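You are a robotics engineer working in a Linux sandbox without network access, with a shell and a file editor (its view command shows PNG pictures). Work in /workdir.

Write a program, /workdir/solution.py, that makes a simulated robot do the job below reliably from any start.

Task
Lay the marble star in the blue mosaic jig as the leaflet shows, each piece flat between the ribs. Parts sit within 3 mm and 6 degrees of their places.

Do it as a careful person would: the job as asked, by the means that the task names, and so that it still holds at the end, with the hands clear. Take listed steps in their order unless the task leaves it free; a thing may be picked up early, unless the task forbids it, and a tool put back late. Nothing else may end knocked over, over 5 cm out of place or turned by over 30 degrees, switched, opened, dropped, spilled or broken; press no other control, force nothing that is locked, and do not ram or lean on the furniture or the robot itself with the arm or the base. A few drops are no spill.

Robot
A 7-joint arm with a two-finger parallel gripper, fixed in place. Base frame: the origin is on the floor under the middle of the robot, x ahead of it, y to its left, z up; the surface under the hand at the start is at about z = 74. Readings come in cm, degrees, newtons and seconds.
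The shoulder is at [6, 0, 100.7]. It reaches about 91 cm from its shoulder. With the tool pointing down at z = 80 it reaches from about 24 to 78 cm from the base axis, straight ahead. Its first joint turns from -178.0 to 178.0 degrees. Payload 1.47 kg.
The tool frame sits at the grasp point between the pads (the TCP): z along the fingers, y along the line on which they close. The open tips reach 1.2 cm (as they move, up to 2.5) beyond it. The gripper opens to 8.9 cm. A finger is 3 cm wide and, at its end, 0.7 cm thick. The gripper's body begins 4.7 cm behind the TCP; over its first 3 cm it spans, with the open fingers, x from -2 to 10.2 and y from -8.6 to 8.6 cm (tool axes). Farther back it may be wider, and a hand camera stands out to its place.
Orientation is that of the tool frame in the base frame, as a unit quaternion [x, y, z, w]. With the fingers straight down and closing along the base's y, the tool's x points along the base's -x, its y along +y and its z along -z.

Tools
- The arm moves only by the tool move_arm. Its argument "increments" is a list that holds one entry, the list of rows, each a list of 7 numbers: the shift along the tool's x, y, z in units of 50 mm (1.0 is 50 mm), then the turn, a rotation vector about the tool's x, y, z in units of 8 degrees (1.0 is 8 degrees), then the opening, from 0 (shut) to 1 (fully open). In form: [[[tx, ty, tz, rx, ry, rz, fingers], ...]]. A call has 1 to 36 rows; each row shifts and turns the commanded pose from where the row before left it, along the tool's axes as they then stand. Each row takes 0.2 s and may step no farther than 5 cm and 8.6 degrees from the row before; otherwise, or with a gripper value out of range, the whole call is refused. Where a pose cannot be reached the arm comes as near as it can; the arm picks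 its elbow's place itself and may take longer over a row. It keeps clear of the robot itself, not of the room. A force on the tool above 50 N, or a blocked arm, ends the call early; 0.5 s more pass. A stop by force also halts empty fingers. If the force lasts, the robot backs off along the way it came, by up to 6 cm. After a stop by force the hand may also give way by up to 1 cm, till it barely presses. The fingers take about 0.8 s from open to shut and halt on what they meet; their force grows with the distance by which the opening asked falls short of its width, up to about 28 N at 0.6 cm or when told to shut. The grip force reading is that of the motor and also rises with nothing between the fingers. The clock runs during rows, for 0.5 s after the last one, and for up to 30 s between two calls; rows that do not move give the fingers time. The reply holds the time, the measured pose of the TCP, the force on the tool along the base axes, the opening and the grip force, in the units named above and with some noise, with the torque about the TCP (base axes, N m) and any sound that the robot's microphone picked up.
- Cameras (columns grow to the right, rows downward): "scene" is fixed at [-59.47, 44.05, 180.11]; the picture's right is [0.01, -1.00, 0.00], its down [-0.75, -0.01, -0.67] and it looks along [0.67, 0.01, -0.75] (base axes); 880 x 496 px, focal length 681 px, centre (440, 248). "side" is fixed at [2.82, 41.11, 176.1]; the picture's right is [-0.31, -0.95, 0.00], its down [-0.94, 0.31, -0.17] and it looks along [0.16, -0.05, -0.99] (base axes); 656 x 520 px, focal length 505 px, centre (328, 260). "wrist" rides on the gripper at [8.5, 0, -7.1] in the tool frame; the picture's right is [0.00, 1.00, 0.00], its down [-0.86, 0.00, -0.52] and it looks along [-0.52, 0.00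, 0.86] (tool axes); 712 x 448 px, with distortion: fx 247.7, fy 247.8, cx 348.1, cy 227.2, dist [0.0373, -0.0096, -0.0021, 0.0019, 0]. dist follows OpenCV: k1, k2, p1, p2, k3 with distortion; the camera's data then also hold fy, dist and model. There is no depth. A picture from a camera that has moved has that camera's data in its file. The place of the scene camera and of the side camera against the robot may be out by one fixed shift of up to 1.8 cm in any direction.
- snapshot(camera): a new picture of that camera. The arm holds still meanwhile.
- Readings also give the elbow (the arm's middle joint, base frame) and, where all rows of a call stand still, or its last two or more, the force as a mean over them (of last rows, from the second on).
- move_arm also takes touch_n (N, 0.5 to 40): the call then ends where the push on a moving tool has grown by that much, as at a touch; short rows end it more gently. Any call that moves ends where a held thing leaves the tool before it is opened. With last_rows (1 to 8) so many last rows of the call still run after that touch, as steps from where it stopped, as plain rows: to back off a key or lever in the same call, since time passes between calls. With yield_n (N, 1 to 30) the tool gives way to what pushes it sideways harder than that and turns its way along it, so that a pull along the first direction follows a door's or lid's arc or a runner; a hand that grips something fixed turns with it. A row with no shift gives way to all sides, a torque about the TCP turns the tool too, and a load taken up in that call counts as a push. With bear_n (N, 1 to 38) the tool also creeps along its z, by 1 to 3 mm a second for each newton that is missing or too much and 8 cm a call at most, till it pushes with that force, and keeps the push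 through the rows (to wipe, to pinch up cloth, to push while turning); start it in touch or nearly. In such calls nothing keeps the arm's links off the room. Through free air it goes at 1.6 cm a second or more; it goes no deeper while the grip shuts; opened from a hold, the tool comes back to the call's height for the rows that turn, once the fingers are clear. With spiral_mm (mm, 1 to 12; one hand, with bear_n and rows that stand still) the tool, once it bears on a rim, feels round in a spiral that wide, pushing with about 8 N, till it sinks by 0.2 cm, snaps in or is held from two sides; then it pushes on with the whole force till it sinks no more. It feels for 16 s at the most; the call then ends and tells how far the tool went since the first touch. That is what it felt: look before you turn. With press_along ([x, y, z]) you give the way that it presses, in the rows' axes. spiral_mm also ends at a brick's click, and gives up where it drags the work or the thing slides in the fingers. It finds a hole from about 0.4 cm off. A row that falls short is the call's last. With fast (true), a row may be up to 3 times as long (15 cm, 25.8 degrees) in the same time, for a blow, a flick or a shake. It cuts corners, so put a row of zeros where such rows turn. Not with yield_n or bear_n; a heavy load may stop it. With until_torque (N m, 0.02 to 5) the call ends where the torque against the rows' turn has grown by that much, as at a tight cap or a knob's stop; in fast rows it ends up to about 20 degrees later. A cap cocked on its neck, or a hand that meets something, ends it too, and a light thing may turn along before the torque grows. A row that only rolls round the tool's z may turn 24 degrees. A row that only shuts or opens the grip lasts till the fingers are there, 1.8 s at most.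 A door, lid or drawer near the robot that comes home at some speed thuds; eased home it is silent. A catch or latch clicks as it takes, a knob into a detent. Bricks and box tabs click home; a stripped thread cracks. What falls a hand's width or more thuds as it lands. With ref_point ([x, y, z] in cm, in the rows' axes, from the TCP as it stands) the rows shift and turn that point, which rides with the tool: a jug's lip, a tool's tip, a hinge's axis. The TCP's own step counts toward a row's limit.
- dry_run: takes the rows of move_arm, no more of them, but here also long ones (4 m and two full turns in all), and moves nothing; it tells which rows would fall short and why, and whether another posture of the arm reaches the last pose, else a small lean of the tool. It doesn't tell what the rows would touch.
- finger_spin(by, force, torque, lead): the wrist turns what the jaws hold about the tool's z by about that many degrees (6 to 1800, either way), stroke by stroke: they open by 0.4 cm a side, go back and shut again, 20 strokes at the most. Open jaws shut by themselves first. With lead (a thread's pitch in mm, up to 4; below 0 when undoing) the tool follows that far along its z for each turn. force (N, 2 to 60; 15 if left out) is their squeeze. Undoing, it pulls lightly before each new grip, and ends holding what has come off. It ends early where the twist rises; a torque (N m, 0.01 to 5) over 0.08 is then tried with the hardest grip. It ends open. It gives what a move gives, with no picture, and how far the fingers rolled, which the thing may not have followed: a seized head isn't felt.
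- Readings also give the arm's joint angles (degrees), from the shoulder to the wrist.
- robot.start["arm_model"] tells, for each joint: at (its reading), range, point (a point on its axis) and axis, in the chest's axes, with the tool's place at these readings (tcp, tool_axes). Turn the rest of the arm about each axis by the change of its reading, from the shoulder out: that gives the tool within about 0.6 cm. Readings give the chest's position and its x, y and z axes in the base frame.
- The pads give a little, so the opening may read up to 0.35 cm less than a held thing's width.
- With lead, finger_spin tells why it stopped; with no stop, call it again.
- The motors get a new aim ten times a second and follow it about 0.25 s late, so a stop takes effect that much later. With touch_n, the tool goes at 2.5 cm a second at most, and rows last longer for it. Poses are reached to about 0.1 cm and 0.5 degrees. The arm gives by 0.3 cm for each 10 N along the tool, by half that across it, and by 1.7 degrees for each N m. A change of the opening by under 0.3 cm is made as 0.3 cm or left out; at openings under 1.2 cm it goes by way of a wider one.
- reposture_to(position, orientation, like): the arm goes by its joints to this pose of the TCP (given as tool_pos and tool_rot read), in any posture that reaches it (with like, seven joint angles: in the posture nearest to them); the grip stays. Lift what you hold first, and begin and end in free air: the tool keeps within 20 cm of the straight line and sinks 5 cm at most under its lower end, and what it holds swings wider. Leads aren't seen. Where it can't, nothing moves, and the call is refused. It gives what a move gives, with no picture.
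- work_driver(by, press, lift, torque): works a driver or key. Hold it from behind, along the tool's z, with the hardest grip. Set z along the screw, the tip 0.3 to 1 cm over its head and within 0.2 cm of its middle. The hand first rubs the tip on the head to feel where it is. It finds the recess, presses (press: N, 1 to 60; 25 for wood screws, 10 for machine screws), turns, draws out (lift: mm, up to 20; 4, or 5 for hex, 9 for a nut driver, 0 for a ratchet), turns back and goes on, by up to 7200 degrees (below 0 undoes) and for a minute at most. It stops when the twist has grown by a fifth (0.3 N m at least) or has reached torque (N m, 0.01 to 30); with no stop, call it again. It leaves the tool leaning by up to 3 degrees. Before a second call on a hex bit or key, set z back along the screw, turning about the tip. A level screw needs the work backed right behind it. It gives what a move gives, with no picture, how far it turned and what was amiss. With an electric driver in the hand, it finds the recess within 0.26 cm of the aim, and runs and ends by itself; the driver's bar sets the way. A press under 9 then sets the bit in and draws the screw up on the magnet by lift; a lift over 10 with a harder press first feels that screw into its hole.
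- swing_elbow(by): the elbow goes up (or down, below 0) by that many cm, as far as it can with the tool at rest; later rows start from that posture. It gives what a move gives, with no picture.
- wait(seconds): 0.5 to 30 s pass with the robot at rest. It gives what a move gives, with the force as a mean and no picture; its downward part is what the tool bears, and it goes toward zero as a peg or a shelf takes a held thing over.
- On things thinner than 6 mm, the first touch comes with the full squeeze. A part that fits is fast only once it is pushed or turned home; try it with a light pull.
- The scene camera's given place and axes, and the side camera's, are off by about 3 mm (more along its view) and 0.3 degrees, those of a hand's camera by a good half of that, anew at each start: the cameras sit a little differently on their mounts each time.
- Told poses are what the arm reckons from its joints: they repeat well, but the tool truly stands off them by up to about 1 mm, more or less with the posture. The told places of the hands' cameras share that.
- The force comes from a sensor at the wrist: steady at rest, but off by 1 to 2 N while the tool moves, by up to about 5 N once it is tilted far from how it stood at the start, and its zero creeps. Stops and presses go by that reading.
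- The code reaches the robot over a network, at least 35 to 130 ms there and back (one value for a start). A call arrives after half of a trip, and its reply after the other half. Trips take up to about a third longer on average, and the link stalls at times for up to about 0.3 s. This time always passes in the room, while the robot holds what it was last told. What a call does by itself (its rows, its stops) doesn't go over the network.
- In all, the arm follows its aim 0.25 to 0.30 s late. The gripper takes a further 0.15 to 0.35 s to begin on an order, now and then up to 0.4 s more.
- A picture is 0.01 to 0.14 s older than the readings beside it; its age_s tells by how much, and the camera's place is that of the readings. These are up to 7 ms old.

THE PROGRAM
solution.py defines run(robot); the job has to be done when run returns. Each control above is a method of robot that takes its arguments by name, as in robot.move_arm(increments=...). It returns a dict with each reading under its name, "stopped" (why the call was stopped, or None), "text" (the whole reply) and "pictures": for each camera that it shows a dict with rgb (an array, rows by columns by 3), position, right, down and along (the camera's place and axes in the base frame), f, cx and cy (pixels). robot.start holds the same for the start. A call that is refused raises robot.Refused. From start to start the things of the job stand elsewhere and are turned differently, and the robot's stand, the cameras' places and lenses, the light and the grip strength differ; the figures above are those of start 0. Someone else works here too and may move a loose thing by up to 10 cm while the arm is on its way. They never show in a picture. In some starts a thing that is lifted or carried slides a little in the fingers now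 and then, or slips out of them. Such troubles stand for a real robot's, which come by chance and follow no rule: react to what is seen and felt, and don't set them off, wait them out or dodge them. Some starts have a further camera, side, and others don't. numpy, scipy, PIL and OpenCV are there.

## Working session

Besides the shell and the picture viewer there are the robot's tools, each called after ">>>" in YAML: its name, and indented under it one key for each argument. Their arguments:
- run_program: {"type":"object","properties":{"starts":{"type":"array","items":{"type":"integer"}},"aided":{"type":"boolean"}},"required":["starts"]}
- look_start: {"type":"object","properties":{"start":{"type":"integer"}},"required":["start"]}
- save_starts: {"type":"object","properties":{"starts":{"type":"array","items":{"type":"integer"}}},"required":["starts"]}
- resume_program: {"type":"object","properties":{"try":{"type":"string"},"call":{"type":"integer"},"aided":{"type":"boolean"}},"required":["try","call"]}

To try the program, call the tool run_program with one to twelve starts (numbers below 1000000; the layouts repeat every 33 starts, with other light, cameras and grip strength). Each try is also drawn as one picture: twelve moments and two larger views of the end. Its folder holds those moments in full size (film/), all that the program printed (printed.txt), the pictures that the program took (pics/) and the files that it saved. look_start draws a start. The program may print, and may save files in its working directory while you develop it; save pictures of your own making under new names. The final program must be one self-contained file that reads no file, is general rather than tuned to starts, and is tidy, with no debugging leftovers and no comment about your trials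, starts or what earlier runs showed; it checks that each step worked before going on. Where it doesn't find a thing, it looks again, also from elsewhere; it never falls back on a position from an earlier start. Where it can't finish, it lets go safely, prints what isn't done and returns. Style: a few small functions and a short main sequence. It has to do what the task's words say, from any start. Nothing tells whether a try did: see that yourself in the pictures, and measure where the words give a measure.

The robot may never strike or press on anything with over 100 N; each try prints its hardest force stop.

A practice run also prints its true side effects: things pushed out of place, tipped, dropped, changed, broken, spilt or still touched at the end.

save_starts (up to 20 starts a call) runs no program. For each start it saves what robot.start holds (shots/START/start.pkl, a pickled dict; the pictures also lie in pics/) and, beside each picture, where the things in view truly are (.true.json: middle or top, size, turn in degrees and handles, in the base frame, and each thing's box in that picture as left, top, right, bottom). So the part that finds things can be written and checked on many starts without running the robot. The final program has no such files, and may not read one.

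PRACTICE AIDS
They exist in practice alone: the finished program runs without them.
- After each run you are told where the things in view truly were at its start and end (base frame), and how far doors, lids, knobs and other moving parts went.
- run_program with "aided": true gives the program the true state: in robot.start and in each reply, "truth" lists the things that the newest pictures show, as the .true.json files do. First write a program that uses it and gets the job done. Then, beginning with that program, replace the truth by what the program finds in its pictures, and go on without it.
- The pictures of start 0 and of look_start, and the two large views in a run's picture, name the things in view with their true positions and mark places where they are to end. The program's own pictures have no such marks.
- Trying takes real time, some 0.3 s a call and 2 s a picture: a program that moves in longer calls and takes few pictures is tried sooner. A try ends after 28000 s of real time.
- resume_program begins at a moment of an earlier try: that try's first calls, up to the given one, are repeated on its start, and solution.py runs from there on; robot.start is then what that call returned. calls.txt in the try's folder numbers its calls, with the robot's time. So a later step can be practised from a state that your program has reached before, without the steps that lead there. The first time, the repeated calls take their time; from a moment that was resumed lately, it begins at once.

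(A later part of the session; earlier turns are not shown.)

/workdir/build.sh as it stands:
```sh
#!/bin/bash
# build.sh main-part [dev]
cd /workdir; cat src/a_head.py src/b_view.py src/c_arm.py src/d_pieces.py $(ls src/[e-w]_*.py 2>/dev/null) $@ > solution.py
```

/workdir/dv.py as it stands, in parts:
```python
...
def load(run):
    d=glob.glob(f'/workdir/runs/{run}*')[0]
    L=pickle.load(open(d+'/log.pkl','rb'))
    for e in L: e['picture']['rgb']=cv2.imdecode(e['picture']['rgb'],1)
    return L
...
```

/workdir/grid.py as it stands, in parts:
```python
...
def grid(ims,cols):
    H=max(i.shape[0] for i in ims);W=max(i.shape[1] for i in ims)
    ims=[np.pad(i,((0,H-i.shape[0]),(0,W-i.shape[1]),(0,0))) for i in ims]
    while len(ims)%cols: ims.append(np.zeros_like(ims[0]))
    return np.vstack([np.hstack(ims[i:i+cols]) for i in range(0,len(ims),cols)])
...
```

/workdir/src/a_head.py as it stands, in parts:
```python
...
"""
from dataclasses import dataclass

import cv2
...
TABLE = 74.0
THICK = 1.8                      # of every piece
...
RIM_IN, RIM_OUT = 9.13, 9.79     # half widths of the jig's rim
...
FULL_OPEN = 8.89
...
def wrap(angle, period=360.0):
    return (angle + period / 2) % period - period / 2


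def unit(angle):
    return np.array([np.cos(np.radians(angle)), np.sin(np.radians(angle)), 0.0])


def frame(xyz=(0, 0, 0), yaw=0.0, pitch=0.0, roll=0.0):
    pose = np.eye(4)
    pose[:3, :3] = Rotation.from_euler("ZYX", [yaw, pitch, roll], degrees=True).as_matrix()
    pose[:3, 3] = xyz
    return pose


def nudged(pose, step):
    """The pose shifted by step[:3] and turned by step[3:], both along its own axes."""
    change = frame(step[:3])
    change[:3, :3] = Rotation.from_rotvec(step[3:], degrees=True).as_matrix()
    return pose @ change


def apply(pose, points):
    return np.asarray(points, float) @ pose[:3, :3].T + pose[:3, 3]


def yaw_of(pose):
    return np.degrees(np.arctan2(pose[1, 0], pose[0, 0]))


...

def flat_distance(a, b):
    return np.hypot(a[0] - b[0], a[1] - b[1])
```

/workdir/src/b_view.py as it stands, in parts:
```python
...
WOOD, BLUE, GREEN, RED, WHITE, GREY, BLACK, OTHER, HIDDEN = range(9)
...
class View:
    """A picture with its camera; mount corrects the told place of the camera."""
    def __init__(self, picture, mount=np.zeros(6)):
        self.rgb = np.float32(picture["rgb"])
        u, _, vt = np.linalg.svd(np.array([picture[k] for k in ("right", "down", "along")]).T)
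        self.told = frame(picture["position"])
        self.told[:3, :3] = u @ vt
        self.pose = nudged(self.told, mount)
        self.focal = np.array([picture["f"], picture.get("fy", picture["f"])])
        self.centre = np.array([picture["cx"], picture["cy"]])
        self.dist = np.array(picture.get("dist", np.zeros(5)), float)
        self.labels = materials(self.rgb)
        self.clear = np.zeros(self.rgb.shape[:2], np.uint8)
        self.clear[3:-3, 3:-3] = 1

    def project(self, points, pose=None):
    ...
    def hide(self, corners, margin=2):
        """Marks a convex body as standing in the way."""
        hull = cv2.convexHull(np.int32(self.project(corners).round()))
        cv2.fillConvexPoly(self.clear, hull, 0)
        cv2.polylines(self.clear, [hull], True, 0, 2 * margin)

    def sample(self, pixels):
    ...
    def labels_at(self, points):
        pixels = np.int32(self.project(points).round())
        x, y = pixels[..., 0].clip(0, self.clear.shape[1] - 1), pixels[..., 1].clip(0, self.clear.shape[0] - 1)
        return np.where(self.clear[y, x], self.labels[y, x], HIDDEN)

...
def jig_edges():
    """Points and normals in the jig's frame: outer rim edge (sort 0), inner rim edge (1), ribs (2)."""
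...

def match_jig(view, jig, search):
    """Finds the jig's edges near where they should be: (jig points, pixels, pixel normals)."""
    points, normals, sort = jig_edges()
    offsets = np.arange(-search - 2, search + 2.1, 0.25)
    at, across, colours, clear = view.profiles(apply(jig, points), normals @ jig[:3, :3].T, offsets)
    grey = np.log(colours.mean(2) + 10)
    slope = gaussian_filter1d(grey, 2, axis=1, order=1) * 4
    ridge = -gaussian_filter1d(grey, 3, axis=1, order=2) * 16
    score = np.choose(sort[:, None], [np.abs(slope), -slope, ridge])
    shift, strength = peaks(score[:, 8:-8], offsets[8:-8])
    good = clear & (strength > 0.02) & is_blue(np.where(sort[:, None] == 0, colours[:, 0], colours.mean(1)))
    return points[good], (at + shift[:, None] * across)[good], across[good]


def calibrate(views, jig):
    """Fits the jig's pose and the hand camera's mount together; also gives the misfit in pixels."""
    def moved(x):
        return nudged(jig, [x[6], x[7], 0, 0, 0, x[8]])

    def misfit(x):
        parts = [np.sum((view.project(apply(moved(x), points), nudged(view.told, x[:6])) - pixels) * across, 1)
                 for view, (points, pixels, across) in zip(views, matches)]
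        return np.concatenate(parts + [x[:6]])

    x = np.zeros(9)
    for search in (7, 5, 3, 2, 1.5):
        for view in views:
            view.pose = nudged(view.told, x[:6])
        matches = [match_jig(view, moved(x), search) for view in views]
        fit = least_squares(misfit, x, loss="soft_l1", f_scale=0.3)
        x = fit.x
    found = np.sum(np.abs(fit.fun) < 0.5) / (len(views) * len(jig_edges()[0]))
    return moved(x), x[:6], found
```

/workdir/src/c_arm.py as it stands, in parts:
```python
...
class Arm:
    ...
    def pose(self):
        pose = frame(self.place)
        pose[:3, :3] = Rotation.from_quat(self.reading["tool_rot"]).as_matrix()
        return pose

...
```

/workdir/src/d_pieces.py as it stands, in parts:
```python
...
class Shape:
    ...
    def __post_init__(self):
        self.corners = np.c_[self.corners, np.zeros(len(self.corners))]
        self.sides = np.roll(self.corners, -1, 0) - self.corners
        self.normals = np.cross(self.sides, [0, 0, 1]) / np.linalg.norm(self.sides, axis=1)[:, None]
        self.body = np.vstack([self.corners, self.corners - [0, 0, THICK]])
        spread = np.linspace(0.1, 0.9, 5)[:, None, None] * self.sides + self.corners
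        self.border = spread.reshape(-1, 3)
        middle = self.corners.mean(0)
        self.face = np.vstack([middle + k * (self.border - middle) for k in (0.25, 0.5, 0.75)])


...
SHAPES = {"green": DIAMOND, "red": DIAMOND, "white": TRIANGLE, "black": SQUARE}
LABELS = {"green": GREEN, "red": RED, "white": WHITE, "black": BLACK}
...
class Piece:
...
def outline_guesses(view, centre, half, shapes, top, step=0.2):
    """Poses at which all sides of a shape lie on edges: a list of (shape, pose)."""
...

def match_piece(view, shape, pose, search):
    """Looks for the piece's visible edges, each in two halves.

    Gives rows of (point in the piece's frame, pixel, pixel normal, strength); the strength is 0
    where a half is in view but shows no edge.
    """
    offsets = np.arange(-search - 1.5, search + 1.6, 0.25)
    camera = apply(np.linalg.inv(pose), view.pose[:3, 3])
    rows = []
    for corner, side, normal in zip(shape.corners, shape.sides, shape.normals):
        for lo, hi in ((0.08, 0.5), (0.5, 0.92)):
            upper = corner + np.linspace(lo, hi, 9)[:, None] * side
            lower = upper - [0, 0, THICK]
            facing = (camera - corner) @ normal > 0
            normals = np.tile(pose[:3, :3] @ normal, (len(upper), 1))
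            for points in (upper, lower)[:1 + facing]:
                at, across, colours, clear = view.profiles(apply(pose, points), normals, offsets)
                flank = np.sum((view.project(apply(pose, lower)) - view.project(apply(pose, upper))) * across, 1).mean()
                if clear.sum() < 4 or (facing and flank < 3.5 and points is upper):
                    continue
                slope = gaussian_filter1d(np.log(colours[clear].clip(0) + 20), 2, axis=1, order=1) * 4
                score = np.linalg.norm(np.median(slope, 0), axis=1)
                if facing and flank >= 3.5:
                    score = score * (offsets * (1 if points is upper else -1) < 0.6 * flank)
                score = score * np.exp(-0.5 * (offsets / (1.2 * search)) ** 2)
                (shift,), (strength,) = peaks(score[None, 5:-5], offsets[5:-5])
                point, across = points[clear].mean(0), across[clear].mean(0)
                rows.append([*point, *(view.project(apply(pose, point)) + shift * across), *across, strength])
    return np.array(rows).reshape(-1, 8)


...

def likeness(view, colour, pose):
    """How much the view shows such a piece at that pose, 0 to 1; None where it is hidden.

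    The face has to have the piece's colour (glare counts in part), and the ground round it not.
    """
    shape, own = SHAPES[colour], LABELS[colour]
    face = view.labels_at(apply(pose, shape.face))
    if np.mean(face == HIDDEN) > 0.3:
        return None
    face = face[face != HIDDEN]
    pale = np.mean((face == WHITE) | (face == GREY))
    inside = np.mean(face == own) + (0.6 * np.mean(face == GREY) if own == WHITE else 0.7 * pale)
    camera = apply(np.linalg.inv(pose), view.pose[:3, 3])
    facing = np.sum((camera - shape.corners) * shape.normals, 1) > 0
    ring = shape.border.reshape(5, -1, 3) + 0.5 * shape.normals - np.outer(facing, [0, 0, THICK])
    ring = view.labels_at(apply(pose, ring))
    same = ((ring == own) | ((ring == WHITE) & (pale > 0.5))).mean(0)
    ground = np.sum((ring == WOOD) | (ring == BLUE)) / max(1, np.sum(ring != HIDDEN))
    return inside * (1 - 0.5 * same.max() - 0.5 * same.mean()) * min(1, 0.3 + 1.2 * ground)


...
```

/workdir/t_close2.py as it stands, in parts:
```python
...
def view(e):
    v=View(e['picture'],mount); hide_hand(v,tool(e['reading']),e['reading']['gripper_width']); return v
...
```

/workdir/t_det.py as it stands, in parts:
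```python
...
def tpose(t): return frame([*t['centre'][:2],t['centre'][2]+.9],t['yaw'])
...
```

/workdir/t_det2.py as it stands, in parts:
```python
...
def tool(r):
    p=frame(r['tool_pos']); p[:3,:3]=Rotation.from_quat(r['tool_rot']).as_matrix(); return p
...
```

View /workdir/v/a.png

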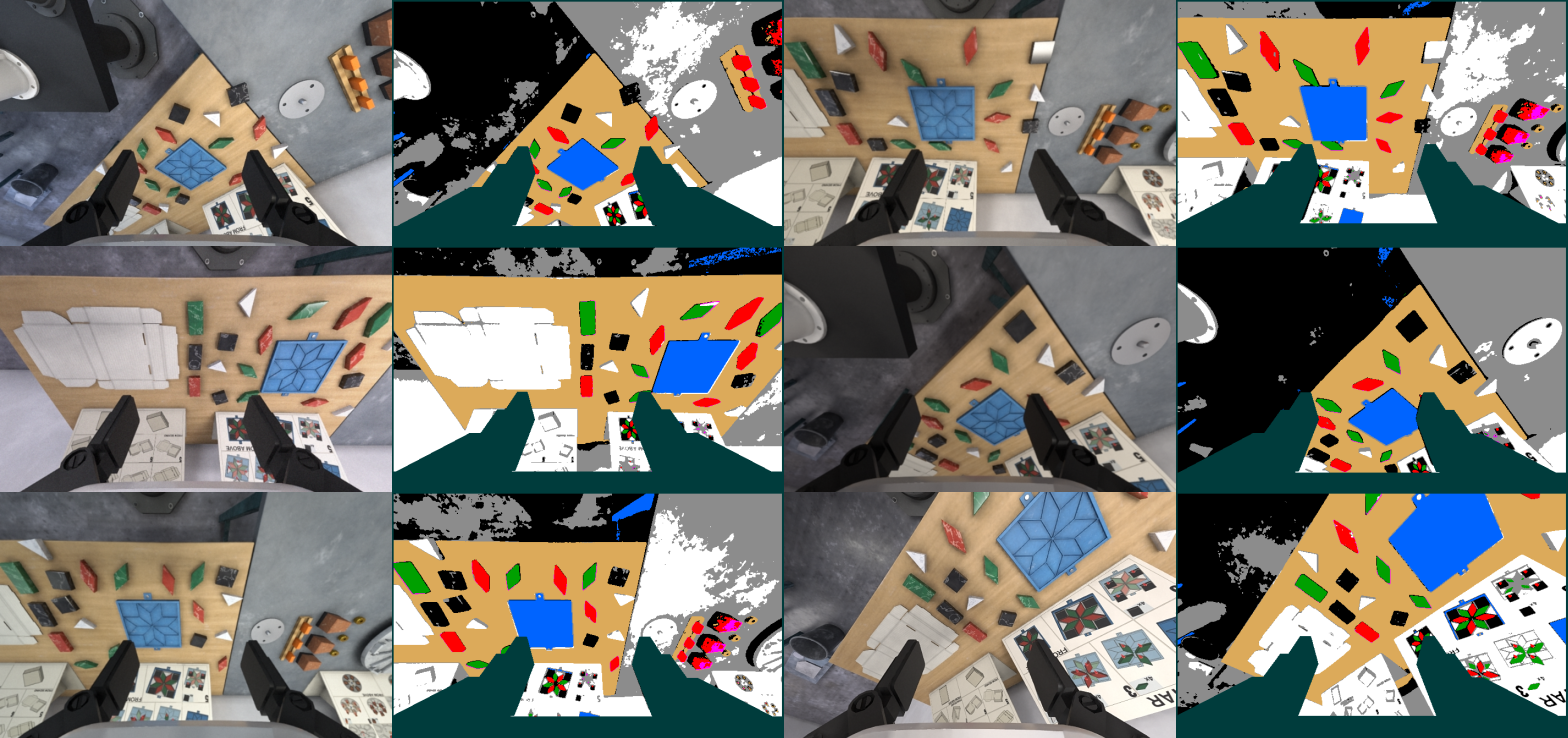

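```bash
cd /workdir; cat > t_bev.py <<'EOF'
from t_close2 import *
import collections
R=collections.defaultdict(list)
for e in L:
    if not isinstance(e['tag'],tuple) or e['tag'][0] not in('hover','low','grip','lift','over','pre'): continue
    k,col=e['tag']; v=view(e); T=tool(e['reading']); t=min((t for t in e['truth'] if t['name'].startswith(col)),key=lambda t:flat_distance(t['centre'],T[:,3]))
    if flat_distance(t['centre'],T[:,3])>1.2 or t['tilt']>1: continue
    P=tpose(t); sh=SHAPES[col]; m=match_piece(v,sh,P,4); cam=apply(np.linalg.inv(P),v.pose[:3,3])
    for r in m:
        if r[7]<0.03: continue
        j=np.argmax([(r[:3]-c)@n for c,n in zip(sh.corners,sh.normals)]); n=sh.normals[j]
        ang=np.degrees(np.arctan2((cam-r[:3])@n,(cam-r[:3])[2]))
        p=apply(P,r[:3]); px=(v.project(apply(P,r[:3]+.01*n))-v.project(p))@r[5:7]*100
        res=(r[3:5]-v.project(p))@r[5:7]/px
        R[(col,'bottom' if r[2]<0 else 'near' if ang>0 else 'side' if ang>-20 else 'far','hover' if k=='hover' else 'close')].append((res,ang,r[7]))
for k in sorted(R): a=np.array(R[k]); print(k,len(a),'mm',np.round(10*np.percentile(a[:,0],[10,50,90]),2),'angle',a[:,1].mean().round(),'strength',np.median(a[:,2]).round(2))
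print(mount)
EOF
python t_bev.py
```

```text
('black', 'bottom', 'close') 4 mm [-0.21 -0.05  0.18] angle 22.0 strength 0.41
('black', 'far', 'close') 4 mm [-1.45 -1.31 -1.18] angle -43.0 strength 0.77
('black', 'near', 'close') 4 mm [-0.89 -0.88 -0.73] angle 26.0 strength 0.45
('black', 'side', 'close') 7 mm [-0.89 -0.55  0.24] angle -13.0 strength 0.62
('green', 'bottom', 'close') 32 mm [-1.02 -0.41  0.02] angle 21.0 strength 0.39
('green', 'bottom', 'hover') 8 mm [-0.75 -0.44 -0.08] angle 15.0 strength 0.31
('green', 'far', 'close') 32 mm [-1.54 -1.13 -0.43] angle -40.0 strength 0.36
('green', 'far', 'hover') 8 mm [-0.98 -0.86 -0.25] angle -29.0 strength 0.26
('green', 'near', 'close') 32 mm [-1.14 -0.29  0.78] angle 25.0 strength 0.28
('green', 'near', 'hover') 8 mm [-0.89 -0.02  0.51] angle 17.0 strength 0.21
('green', 'side', 'close') 33 mm [-0.8  -0.41  0.35] angle -10.0 strength 0.43
('green', 'side', 'hover') 16 mm [-0.96 -0.32  0.34] angle -7.0 strength 0.36
('red', 'bottom', 'close') 40 mm [-0.74 -0.19  0.03] angle 21.0 strength 0.26
('red', 'bottom', 'hover') 8 mm [-0.14 -0.03  1.36] angle 15.0 strength 0.14
('red', 'far', 'close') 40 mm [-1.54 -1.08 -0.3 ] angle -40.0 strength 0.46
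('red', 'far', 'hover') 8 mm [-1.39 -0.84 -0.66] angle -29.0 strength 0.28
('red', 'near', 'close') 39 mm [-1.04 -0.32  0.74] angle 25.0 strength 0.28
('red', 'near', 'hover') 8 mm [-0.69 -0.07  0.88] angle 17.0 strength 0.23
('red', 'side', 'close') 32 mm [-0.95 -0.24  0.14] angle -11.0 strength 0.47
('red', 'side', 'hover') 16 mm [-0.91 -0.41  0.15] angle -7.0 strength 0.29
('white', 'bottom', 'close') 26 mm [-0.51 -0.3   0.07] angle 24.0 strength 0.48
('white', 'bottom', 'hover') 6 mm [-0.35  0.05  0.36] angle 17.0 strength 0.39
('white', 'far', 'close') 26 mm [-1.09 -0.77 -0.07] angle -39.0 strength 0.31
('white', 'far', 'hover') 6 mm [-0.86 -0.73 -0.08] angle -27.0 strength 0.51
('white', 'near', 'close') 26 mm [-1.05  0.5   0.83] angle 28.0 strength 0.21
('white', 'near', 'hover') 6 mm [0.39 0.57 0.97] angle 19.0 strength 0.35
('white', 'side', 'close') 6 mm [-1.44 -0.75  0.21] angle -11.0 strength 0.45
('white', 'side', 'hover') 6 mm [-0.32 -0.12  0.04] angle -7.0 strength 0.54
[0.15 0.06 0.06 0.21 0.06 0.13]
```

```bash
cd /workdir; python - <<'EOF'
s=open('src/a_head.py').read()
s=s.replace('''def flat_distance(a, b):
    return np.hypot(a[0] - b[0], a[1] - b[1])
''','''def flat_distance(a, b):
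    return np.hypot(a[0] - b[0], a[1] - b[1])


def lattice(xs, ys, zs):
    return np.stack(np.meshgrid(xs, ys, zs, indexing="ij"), -1).reshape(-1, 3).astype(float)


def robust(errors, scale):
    """Lets errors beyond the scale count for little in a fit."""
    return scale * np.arcsinh(errors / scale)
''')
open('src/a_head.py','w').write(s)

s=open('src/b_view.py').read()
s=s.replace('''        self.told = frame(picture["position"])
        self.told[:3, :3] = u @ vt
        self.pose = nudged(self.told, mount)
''','''        self.pose = frame(picture["position"])
        self.pose[:3, :3] = u @ vt
        self.pose = nudged(self.pose, mount)
''')
s=s.replace('''        hull = cv2.convexHull(np.int32(self.project(corners).round()))
        cv2.fillConvexPoly(self.clear, hull, 0)
        cv2.polylines(self.clear, [hull], True, 0, 2 * margin)
''','''        local = apply(np.linalg.inv(self.pose), corners)
        ahead = np.abs(local[:, :2]).max(1) < 2 * local[:, 2]
        if ahead.any():
            hull = cv2.convexHull(np.int32(self.project(corners[ahead]).round()))
            cv2.fillConvexPoly(self.clear, hull, 0)
            cv2.polylines(self.clear, [hull], True, 0, 2 * margin)

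    def without(self, bodies):
        """A copy of the view with these bodies hidden."""
        view = copy(self)
        view.clear = self.clear.copy()
        for corners in bodies:
            view.hide(corners)
        return view
''')
s=s.replace("def match_jig(view, jig, search):","def match_jig(view, jig, search):")
i=s.index("def calibrate(")
s=s[:i]+'''def fit_jig(views, jig, spread, searches):
    """Fits the hand camera's mount (6 numbers) and the jig's x, y and yaw, each within its spread.

    Gives the jig's pose, the mount and the share of the jig's edges that were found.
    """
    def moved(x):
        return nudged(jig, [x[6], x[7], 0, 0, 0, x[8]])

    def errors(x):
        return np.concatenate([np.sum((view.project(apply(moved(x), points), nudged(told, x[:6])) - pixels) * across, 1)
                               for view, told, (points, pixels, across) in zip(views, poses, matches)])

    x, poses = np.zeros(9), [view.pose for view in views]
    for search in searches:
        matches = [match_jig(view, moved(x), search) for view in views]
        x = least_squares(lambda x: np.r_[robust(errors(x), 0.3), 0.4 * x / spread], x, x_scale=spread).x
        for view, told in zip(views, poses):
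            view.pose = nudged(told, x[:6])
    return moved(x), x[:6], np.sum(np.abs(errors(x)) < 0.5) / (len(views) * len(jig_edges()[0]))


# ---------------------------------------------------------------- the leaflets

SHEET_WIDTH, SHEET_HEIGHT, SHEET_LEAN = 42.0, 29.7, 30.0
UP_SHEET = frame(pitch=SHEET_LEAN)[:3, 2]


def spot_leaflets(views, jig, bearing):
    """The sheets that lean behind the jig. A sheet's frame lies in the middle of its foot, z up along it."""
    step, found = 0.5, []
    xs, ys, ups = np.arange(RIM_OUT + 2, 45, step), np.arange(-100, 70, step), (-1.0, 1.0, 3.0, 6.0, 9.0)
    half = round(SHEET_WIDTH / 2 / step)
    ends = np.r_[[-1] * 3, [1] * 3, [0] * (2 * half - 5), [1] * 3, [-1] * 3] / 6
    for yaw in bearing + np.arange(-50, 50, 2):
        if abs(wrap(yaw - yaw_of(jig), 90)) > 12:
            continue
        base = frame(jig[:3, 3], yaw)
        points = apply(base, lattice(xs, ys, [0]) + np.outer(ups, UP_SHEET)[:, None]).reshape(len(ups), len(xs), -1, 3)
        labels = np.array([view.labels_at(points) for view in views])
        seen = np.sum(labels != HIDDEN, 0)
        paper = np.sum((labels == WHITE) | (labels == GREY), 0) / np.maximum(seen, 1)
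        foot = cv2.blur((paper[1] - paper[0]) * (seen[0] > 0), (2 * half + 1, 3))
        score = foot + 0.4 * cv2.filter2D(paper[1:].mean(0), -1, ends[None]) * (foot > 0.25)
        found += [(score[i, j], base @ frame([xs[i], ys[j], 0], pitch=SHEET_LEAN))
                  for j, i in enumerate(score.argmax(0)) if score[i, j] > 0.45]
    sheets = []
    for _, pose in sorted(found, key=lambda f: -f[0]):
        if all(abs(apply(np.linalg.inv(sheet), pose[:3, 3])[1]) > SHEET_WIDTH - 4 for sheet in sheets):
            sheets.append(pose)
    return sheets


def sheet_points(sheet):
    return apply(sheet, lattice([0], np.linspace(-0.5, 0.5, 22) * SHEET_WIDTH, np.linspace(0, SHEET_HEIGHT, 16)))


def sheet_distance(sheet, points):
    """How far the points are from the sheet and from the room behind it."""
    x, y, _ = apply(np.linalg.inv(sheet), points).T
    over = points[:, 2] - TABLE - SHEET_HEIGHT * UP_SHEET[2]
    return np.linalg.norm(np.maximum(0, [-x, np.abs(y) - SHEET_WIDTH / 2, over]), axis=0)
'''
open('src/b_view.py','w').write(s)
s=open('src/a_head.py').read()
s=s.replace("from dataclasses import dataclass\n","from copy import copy\nfrom dataclasses import dataclass\n")
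open('src/a_head.py','w').write(s)
EOF
cat > src/c_arm.py <<'EOF'

# ---------------------------------------------------------------- the arm

MAX_TURN = 172.0


def tip_length(width):
    """How far the finger tips reach beyond the TCP; they swing out on links as the gripper shuts."""
    return np.sqrt(5.5 ** 2 - (3.55 - (FULL_OPEN - width) / 2) ** 2) - 3.0


def reach(lean):
    """How far from the shoulder the TCP gets over the table."""
    return 63.2 + 7.6 * np.cos(np.radians(lean)) + 27 * np.sin(np.radians(lean))


def raised(stance, by):
    return np.add(stance, [0, 0, by, 0, 0])


def hand_balls(width):
    """The hand as balls in the tool frame: rows of x, y, z and radius."""
    finger = np.array([(0, width / 2 + 0.3, 1, 1.6), (0, width / 2 + 0.9, -2, 2), (0, width / 2 + 2.4, -4.8, 2.2)])
    body = [(8.5, 0, -7.1, 2.4), (5, 0, -9, 3.5), (0, 0, -9, 5), (0, 0, -16, 6.5), (0, 0, -24, 6.5)]
    return np.vstack([finger, finger * [1, -1, 1, 1], body])


def hide_hand(view, tool, width):
    """Marks what the fingers, their links and the gripper's body cover in the hand's picture."""
    pad, tip = width / 2, tip_length(width)
    parts = [lattice((-1.55, 1.55), (pad, pad + 0.75), (tip, tip - 4)),
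             lattice((-1.55, 1.55), (pad + 0.3, pad + 1.3), (tip - 1.8, tip - 5)),
             np.vstack([lattice((-1.7, 1.7), (pad + 0.3, pad + 1.8), (tip - 3.6, tip - 5)),
                        lattice((-1.7, 1.7), (pad + 0.3, pad + 4.6), (tip - 6.4, tip - 7))])]
    for side in (1, -1):
        for part in parts:
            view.hide(apply(tool, part * [1, side, 1]), 1)
    view.clear[int(view.project(apply(tool, [2, 0, -4.4]))[1]):] = 0


class Arm:
    """Moves the hand through stances: x, y, z, turn and lean.

    Turn is the direction of the hand's camera, counted from straight out from the shoulder; it is
    near the last joint's angle and so must not wrap. Lean tips the fingers away from the shoulder.
    """

    def __init__(self, robot):
        self.robot = robot
        self.reading = robot.start
        self.shoulder = np.add(robot.start["chest position"], robot.start["arm_model"]["point"][1])
        self.mount = np.zeros(6)
        self.width = FULL_OPEN
        self.aim = self.pose
        self.stance = np.r_[self.place, self.turn_to(self.place, yaw_of(self.aim)), 0.0]
        self.stance[3] = wrap(self.stance[3] + robot.start["joint angles"][6]) - robot.start["joint angles"][6]

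    @property
    def place(self):
        return np.array(self.reading["tool_pos"], float)

    @property
    def pose(self):
        pose = frame(self.place)
        pose[:3, :3] = Rotation.from_quat(self.reading["tool_rot"]).as_matrix()
        return pose

    @property
    def opening(self):
        return self.reading["gripper_width"]

    def bearing(self, point):
        return np.degrees(np.arctan2(point[1] - self.shoulder[1], point[0] - self.shoulder[0]))

    def turn_to(self, point, yaw):
        return wrap(yaw - self.bearing(point))

    def pose_at(self, stance):
        return frame(stance[:3], self.bearing(stance), -stance[4]) @ frame(yaw=stance[3], roll=180)

    def path(self, stances, step=4.0):
        """The way through the stances, cut into steps that a row can make."""
        path = [np.array(stances[0], float)]
        for goal in np.array(stances[1:], float):
            start = path[-1]
            swing = np.abs(goal - start)[3:].sum() + 1.3 * abs(self.bearing(goal) - self.bearing(start))
            count = int(np.ceil(max(np.linalg.norm((goal - start)[:3]) / step, swing / 7.5, 1)))
            path += list(np.linspace(start, goal, count + 1)[1:])
        return path

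    def rows(self, stances):
        """The rows that take the commanded pose through the stances."""
        rows = []
        for goal in map(self.pose_at, stances):
            step = np.linalg.inv(self.aim) @ goal
            turn = Rotation.from_matrix(step[:3, :3]).as_rotvec(degrees=True)
            step = np.r_[step[:3, 3] / max(1, np.linalg.norm(step[:3, 3]) / 4.9), turn / max(1, np.linalg.norm(turn) / 8.4)]
            self.aim = nudged(self.aim, step)
            rows.append([float(v) for v in (*step[:3] / 5, *step[3:] / 8, self.width / FULL_OPEN)])
        return rows

    def go(self, *stances, width=None, step=4.0, rest=1, **options):
        """Goes through the stances; tells whether it got there without a stop."""
        self.width = self.width if width is None else min(width, FULL_OPEN)
        path = self.path([self.stance, *stances], step)
        path = path[1:] + [path[-1]] * rest
        for first in range(0, len(path), 36):
            part = path[first:first + 36]
            self.reading = self.robot.move_arm(increments=[self.rows(part)], **options)
            if self.reading["stopped"]:
                self.aim = self.pose
                self.stance = np.r_[self.place, min(part, key=lambda s: np.linalg.norm(self.pose_at(s) - self.aim))[3:]]
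                self.stance[3] += wrap(yaw_of(self.aim) - yaw_of(self.pose_at(self.stance)))
                return False
            self.stance = part[-1]
        if len(path) > rest + 2:
            self.correct_aim()
        return True

    def correct_aim(self):
        """Draws the reckoned commanded pose toward the measured one, so that errors don't add up."""
        off = np.linalg.inv(self.aim) @ self.pose
        step = np.r_[off[:3, 3], Rotation.from_matrix(off[:3, :3]).as_rotvec(degrees=True)]
        far = np.linalg.norm(step[:3]) > 0.2 or np.linalg.norm(step[3:]) > 0.8
        self.aim = nudged(self.aim, step * (1 if far else 0.25))

    def sink(self, stance, gently, **options):
        """Goes to the stance from above, the last cm gently, and stops at a touch."""
        return self.go(*(raised(stance, h) for h in np.arange(round(gently * 10), -1, -1) / 10),
                       step=0.5, touch_n=3.5, **options)

    def grip(self, width):
        self.go(width=width, rest=4)

    def lift_elbow(self):
        """Puts the elbow back on top where it has wandered to a side."""
        if abs((self.reading["elbow"] - self.shoulder) @ unit(self.bearing(self.place) + 90)) > 6:
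            self.reading = self.robot.swing_elbow(by=20)

    def look(self, camera="wrist"):
        picture = self.robot.snapshot(camera=camera)["pictures"][camera]
        if camera != "wrist":
            return View(picture)
        view = View(picture, self.mount)
        hide_hand(view, self.pose, self.opening)
        return view
EOF
python - <<'EOF'
s=open('/workdir/src/d_pieces.py').read()
s=s.replace('''        self.border = spread.reshape(-1, 3)
        middle = self.corners.mean(0)
        self.face = np.vstack([middle + k * (self.border - middle) for k in (0.25, 0.5, 0.75)])
''','''        self.border = spread.reshape(-1, 3)
        self.middle = self.corners.mean(0)
        self.face = np.vstack([self.middle + k * (self.border - self.middle) for k in (0.25, 0.5, 0.75)])
''')
s=s.replace('''def match_piece(view, shape, pose, search):
    """Looks for the piece's visible edges, each in two halves.
''','''def match_piece(view, shape, pose, search, feet):
    """Looks for the middle of the piece's bevelled top edges and maybe for its foot, each edge in two halves.
''')
s=s.replace('''            upper = corner + np.linspace(lo, hi, 9)[:, None] * side
            lower = upper - [0, 0, THICK]
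''','''            edge = corner + np.linspace(lo, hi, 9)[:, None] * side
            upper, lower = edge - 0.05 * normal - [0, 0, 0.06], edge - 0.025 * normal - [0, 0, THICK]
''')
s=s.replace("for points in (upper, lower)[:1 + facing]:","for points in (upper, lower) if facing and feet else (upper,):")
s=s.replace("(facing and flank < 3.5 and points is upper)","(facing and feet and flank < 3.5 and points is upper)")
s=s.replace('''                rows.append([*point, *(view.project(apply(pose, point)) + shift * across), *across, strength])
    return np.array(rows).reshape(-1, 8)
''','''                trust = strength / (strength + 0.05) * (0.5 if facing and points is upper else 1)
                rows.append([*point, *(view.project(apply(pose, point)) + shift * across), *across, strength, trust])
    return np.array(rows).reshape(-1, 9)
''')
s=s.replace('''    Gives rows of (point in the piece's frame, pixel, pixel normal, strength); the strength is 0
    where a half is in view but shows no edge.
''','''    Gives rows of (point in the piece's frame, pixel, pixel normal, strength, trust); the strength
    is 0 where a half is in view but shows no edge.
''')
i=s.index("FLAT = "); j=s.index("def likeness")
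s=s[:i]+'''# How far a piece may be off a guess: x, y, z and the turns about them.
FLAT = np.array([1.0, 1.0, 0.001, 0.01, 0.01, 10.0])
ANYHOW = np.array([1.0, 1.0, 1.0, 15.0, 15.0, 10.0])
HELD = np.array([0.5, 0.06, 0.03, 0.1, 0.3, 0.4])
SLID = np.array([0.5, 0.06, 0.3, 0.3, 8.0, 0.4])


def fit_piece(views, shape, guess, spread=FLAT, heading=0.0, feet=True):
    """Refines a pose on the edges; gives it with the share of visible edge halves that agree.

    The spread counts along the piece's axes, turned by the heading.
    """
    def moved(x):
        return nudged(guess @ axes, x) @ axes.T

    def errors(x):
        pose = moved(x)
        return np.concatenate([np.sum((view.project(apply(pose, m[:, :3])) - m[:, 3:5]) * m[:, 5:7], 1)
                               for view, m in zip(views, matches)])

    x, axes = np.zeros(6), frame(yaw=heading)
    for search in (5, 3, 2.5):
        matches = [match_piece(view, shape, moved(x), search, feet) for view in views]
        strength, trust = np.vstack(matches)[:, 7:].T
        if len(trust) < 4:
            return guess, 0.0
        x = least_squares(lambda x: np.r_[robust(errors(x), 0.15 * search) * trust, 0.4 * x / spread], x,
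                          x_scale=spread, max_nfev=15).x
    agree = np.exp(-0.5 * (errors(x) * np.maximum(trust, 0.5)) ** 2) * np.minimum(1, strength / 0.05)
    return moved(x), agree.sum() / max(len(trust), 2 * len(shape.sides))


def face_share(view, colour, pose):
    """How much of the top face has the piece's colour (glare counts in part); None where it is hidden."""
    face = view.labels_at(apply(pose, SHAPES[colour].face))
    if np.mean(face == HIDDEN) > 0.3:
        return None
    shares = np.bincount(face, minlength=HIDDEN + 1) / np.sum(face != HIDDEN)
    return shares[LABELS[colour]] + 0.65 * (shares[GREY] + shares[WHITE] * (colour != "white"))


def likeness(view, colour, pose):
    """How much the view shows such a piece at that pose, and other things round it, 0 to 1."""
    shape, inside = SHAPES[colour], face_share(view, colour, pose)
    if inside is None:
        return None
    camera = apply(np.linalg.inv(pose), view.pose[:3, 3])
    facing = np.sum((camera - shape.corners) * shape.normals, 1) > 0
    ring = shape.border.reshape(5, -1, 3) + 0.5 * shape.normals - np.outer(facing, [0, 0, THICK])
    ring = view.labels_at(apply(pose, ring))
    pale = np.mean(view.labels_at(apply(pose, shape.face)) == WHITE) > 0.5
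    same = ((ring == LABELS[colour]) | ((ring == WHITE) & pale)).mean(0)
    ground = np.sum((ring == WOOD) | (ring == BLUE)) / max(1, np.sum(ring != HIDDEN))
    return inside * (1 - 0.5 * same.max() - 0.5 * same.mean()) * min(1, 0.3 + 1.2 * ground)


def rate(views, colour, pose, measure=likeness):
    scores = [s for s in (measure(view, colour, pose) for view in views) if s is not None]
    return np.mean(scores) if scores else 0.0


def spot_pieces(views, colours, centre, half, tops=(TABLE + THICK,), spread=FLAT):
    """All pieces of these colours that the views show round the centre, the likeliest first."""
    shapes = list(dict.fromkeys(SHAPES[c] for c in colours))
    guesses = [Piece(colour, pose, rate(views, colour, pose))
               for view in views for top in tops for shape, pose in outline_guesses(view, centre, half, shapes, top)
               for colour in colours if SHAPES[colour] is shape]
    found = []
    for guess in sorted((g for g in guesses if g.score > 0.3), key=lambda g: -g.score):
        if not any(flat_distance(guess.place, p.place) < 2.5 and p.score > 0.65 for p in found):
            pose, agreement = fit_piece(views, guess.shape, guess.pose, spread)
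            found.append(Piece(guess.colour, pose, agreement * rate(views, guess.colour, pose)))
    best = []
    for piece in sorted(found, key=lambda p: -p.score):
        if piece.score > 0.25 and all(flat_distance(piece.place, p.place) > 3 for p in best):
            best.append(piece)
    return best
'''
open('/workdir/src/d_pieces.py','w').write(s)
EOF
cd /workdir; ./build.sh; cat > t_b.py <<'EOF'
from t_det2 import *
ims=[]
for i in (1,3,11,12,23,31):
    s=pickle.load(open(f'shots/{i}/start.pkl','rb')); J=np.load(f'v/j{i}.npy')
    v=View(s['pictures']['wrist']); hide_hand(v,tool(s),8.88); t0=time.time()
    S=spot_leaflets([v],J,np.degrees(np.arctan2(J[1,3],J[0,3]-6))); print(i,round(time.time()-t0,1),[(np.linalg.inv(J)@p)[:2,3].round(1) for p in S], s['joint angles'][6],Arm(type('R',(),dict(start=s))).stance[3])
    w=View(s['pictures']['scene']); im=s['pictures']['scene']['rgb'][:,:,::-1].copy(); im2=s['pictures']['wrist']['rgb'][:,:,::-1].copy()
    for p in S:
        for u in w.project(sheet_points(p)): cv2.circle(im,(int(u[0]),int(u[1])),1,(0,0,255),-1)
    ims.append(cv2.resize(im,None,fx=.6,fy=.6,interpolation=cv2.INTER_AREA))
cv2.imwrite('v/a.png',grid(ims,3))
EOF
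python t_b.py
```

```text
1 0.1 [array([-6.5, 21.3])] -91.0 90.90642456987831
3 0.1 [array([ 20.5, -10.2]), array([ 19.1, -48.3]), array([21.8, 70. ]), array([43.2, 29.4])] -142.5 163.00325037585526
11 0.1 [array([ 19.8, -58.5]), array([22.3, -4. ])] 147.3 -148.60479648686697
12 0.1 [array([18.7,  2.3]), array([ 20.2, -57.2]), array([18.2, 72.8])] -141.1 141.21270395454678
23 0.1 [array([18.5, 11.9]), array([ 19.1, -59.3]), array([12.5, 72.9])] -144.4 146.97012024170658
31 0.2 [array([ 8.5, 16. ]), array([58.1, 17.5])] -134.5 134.5241041430719
```

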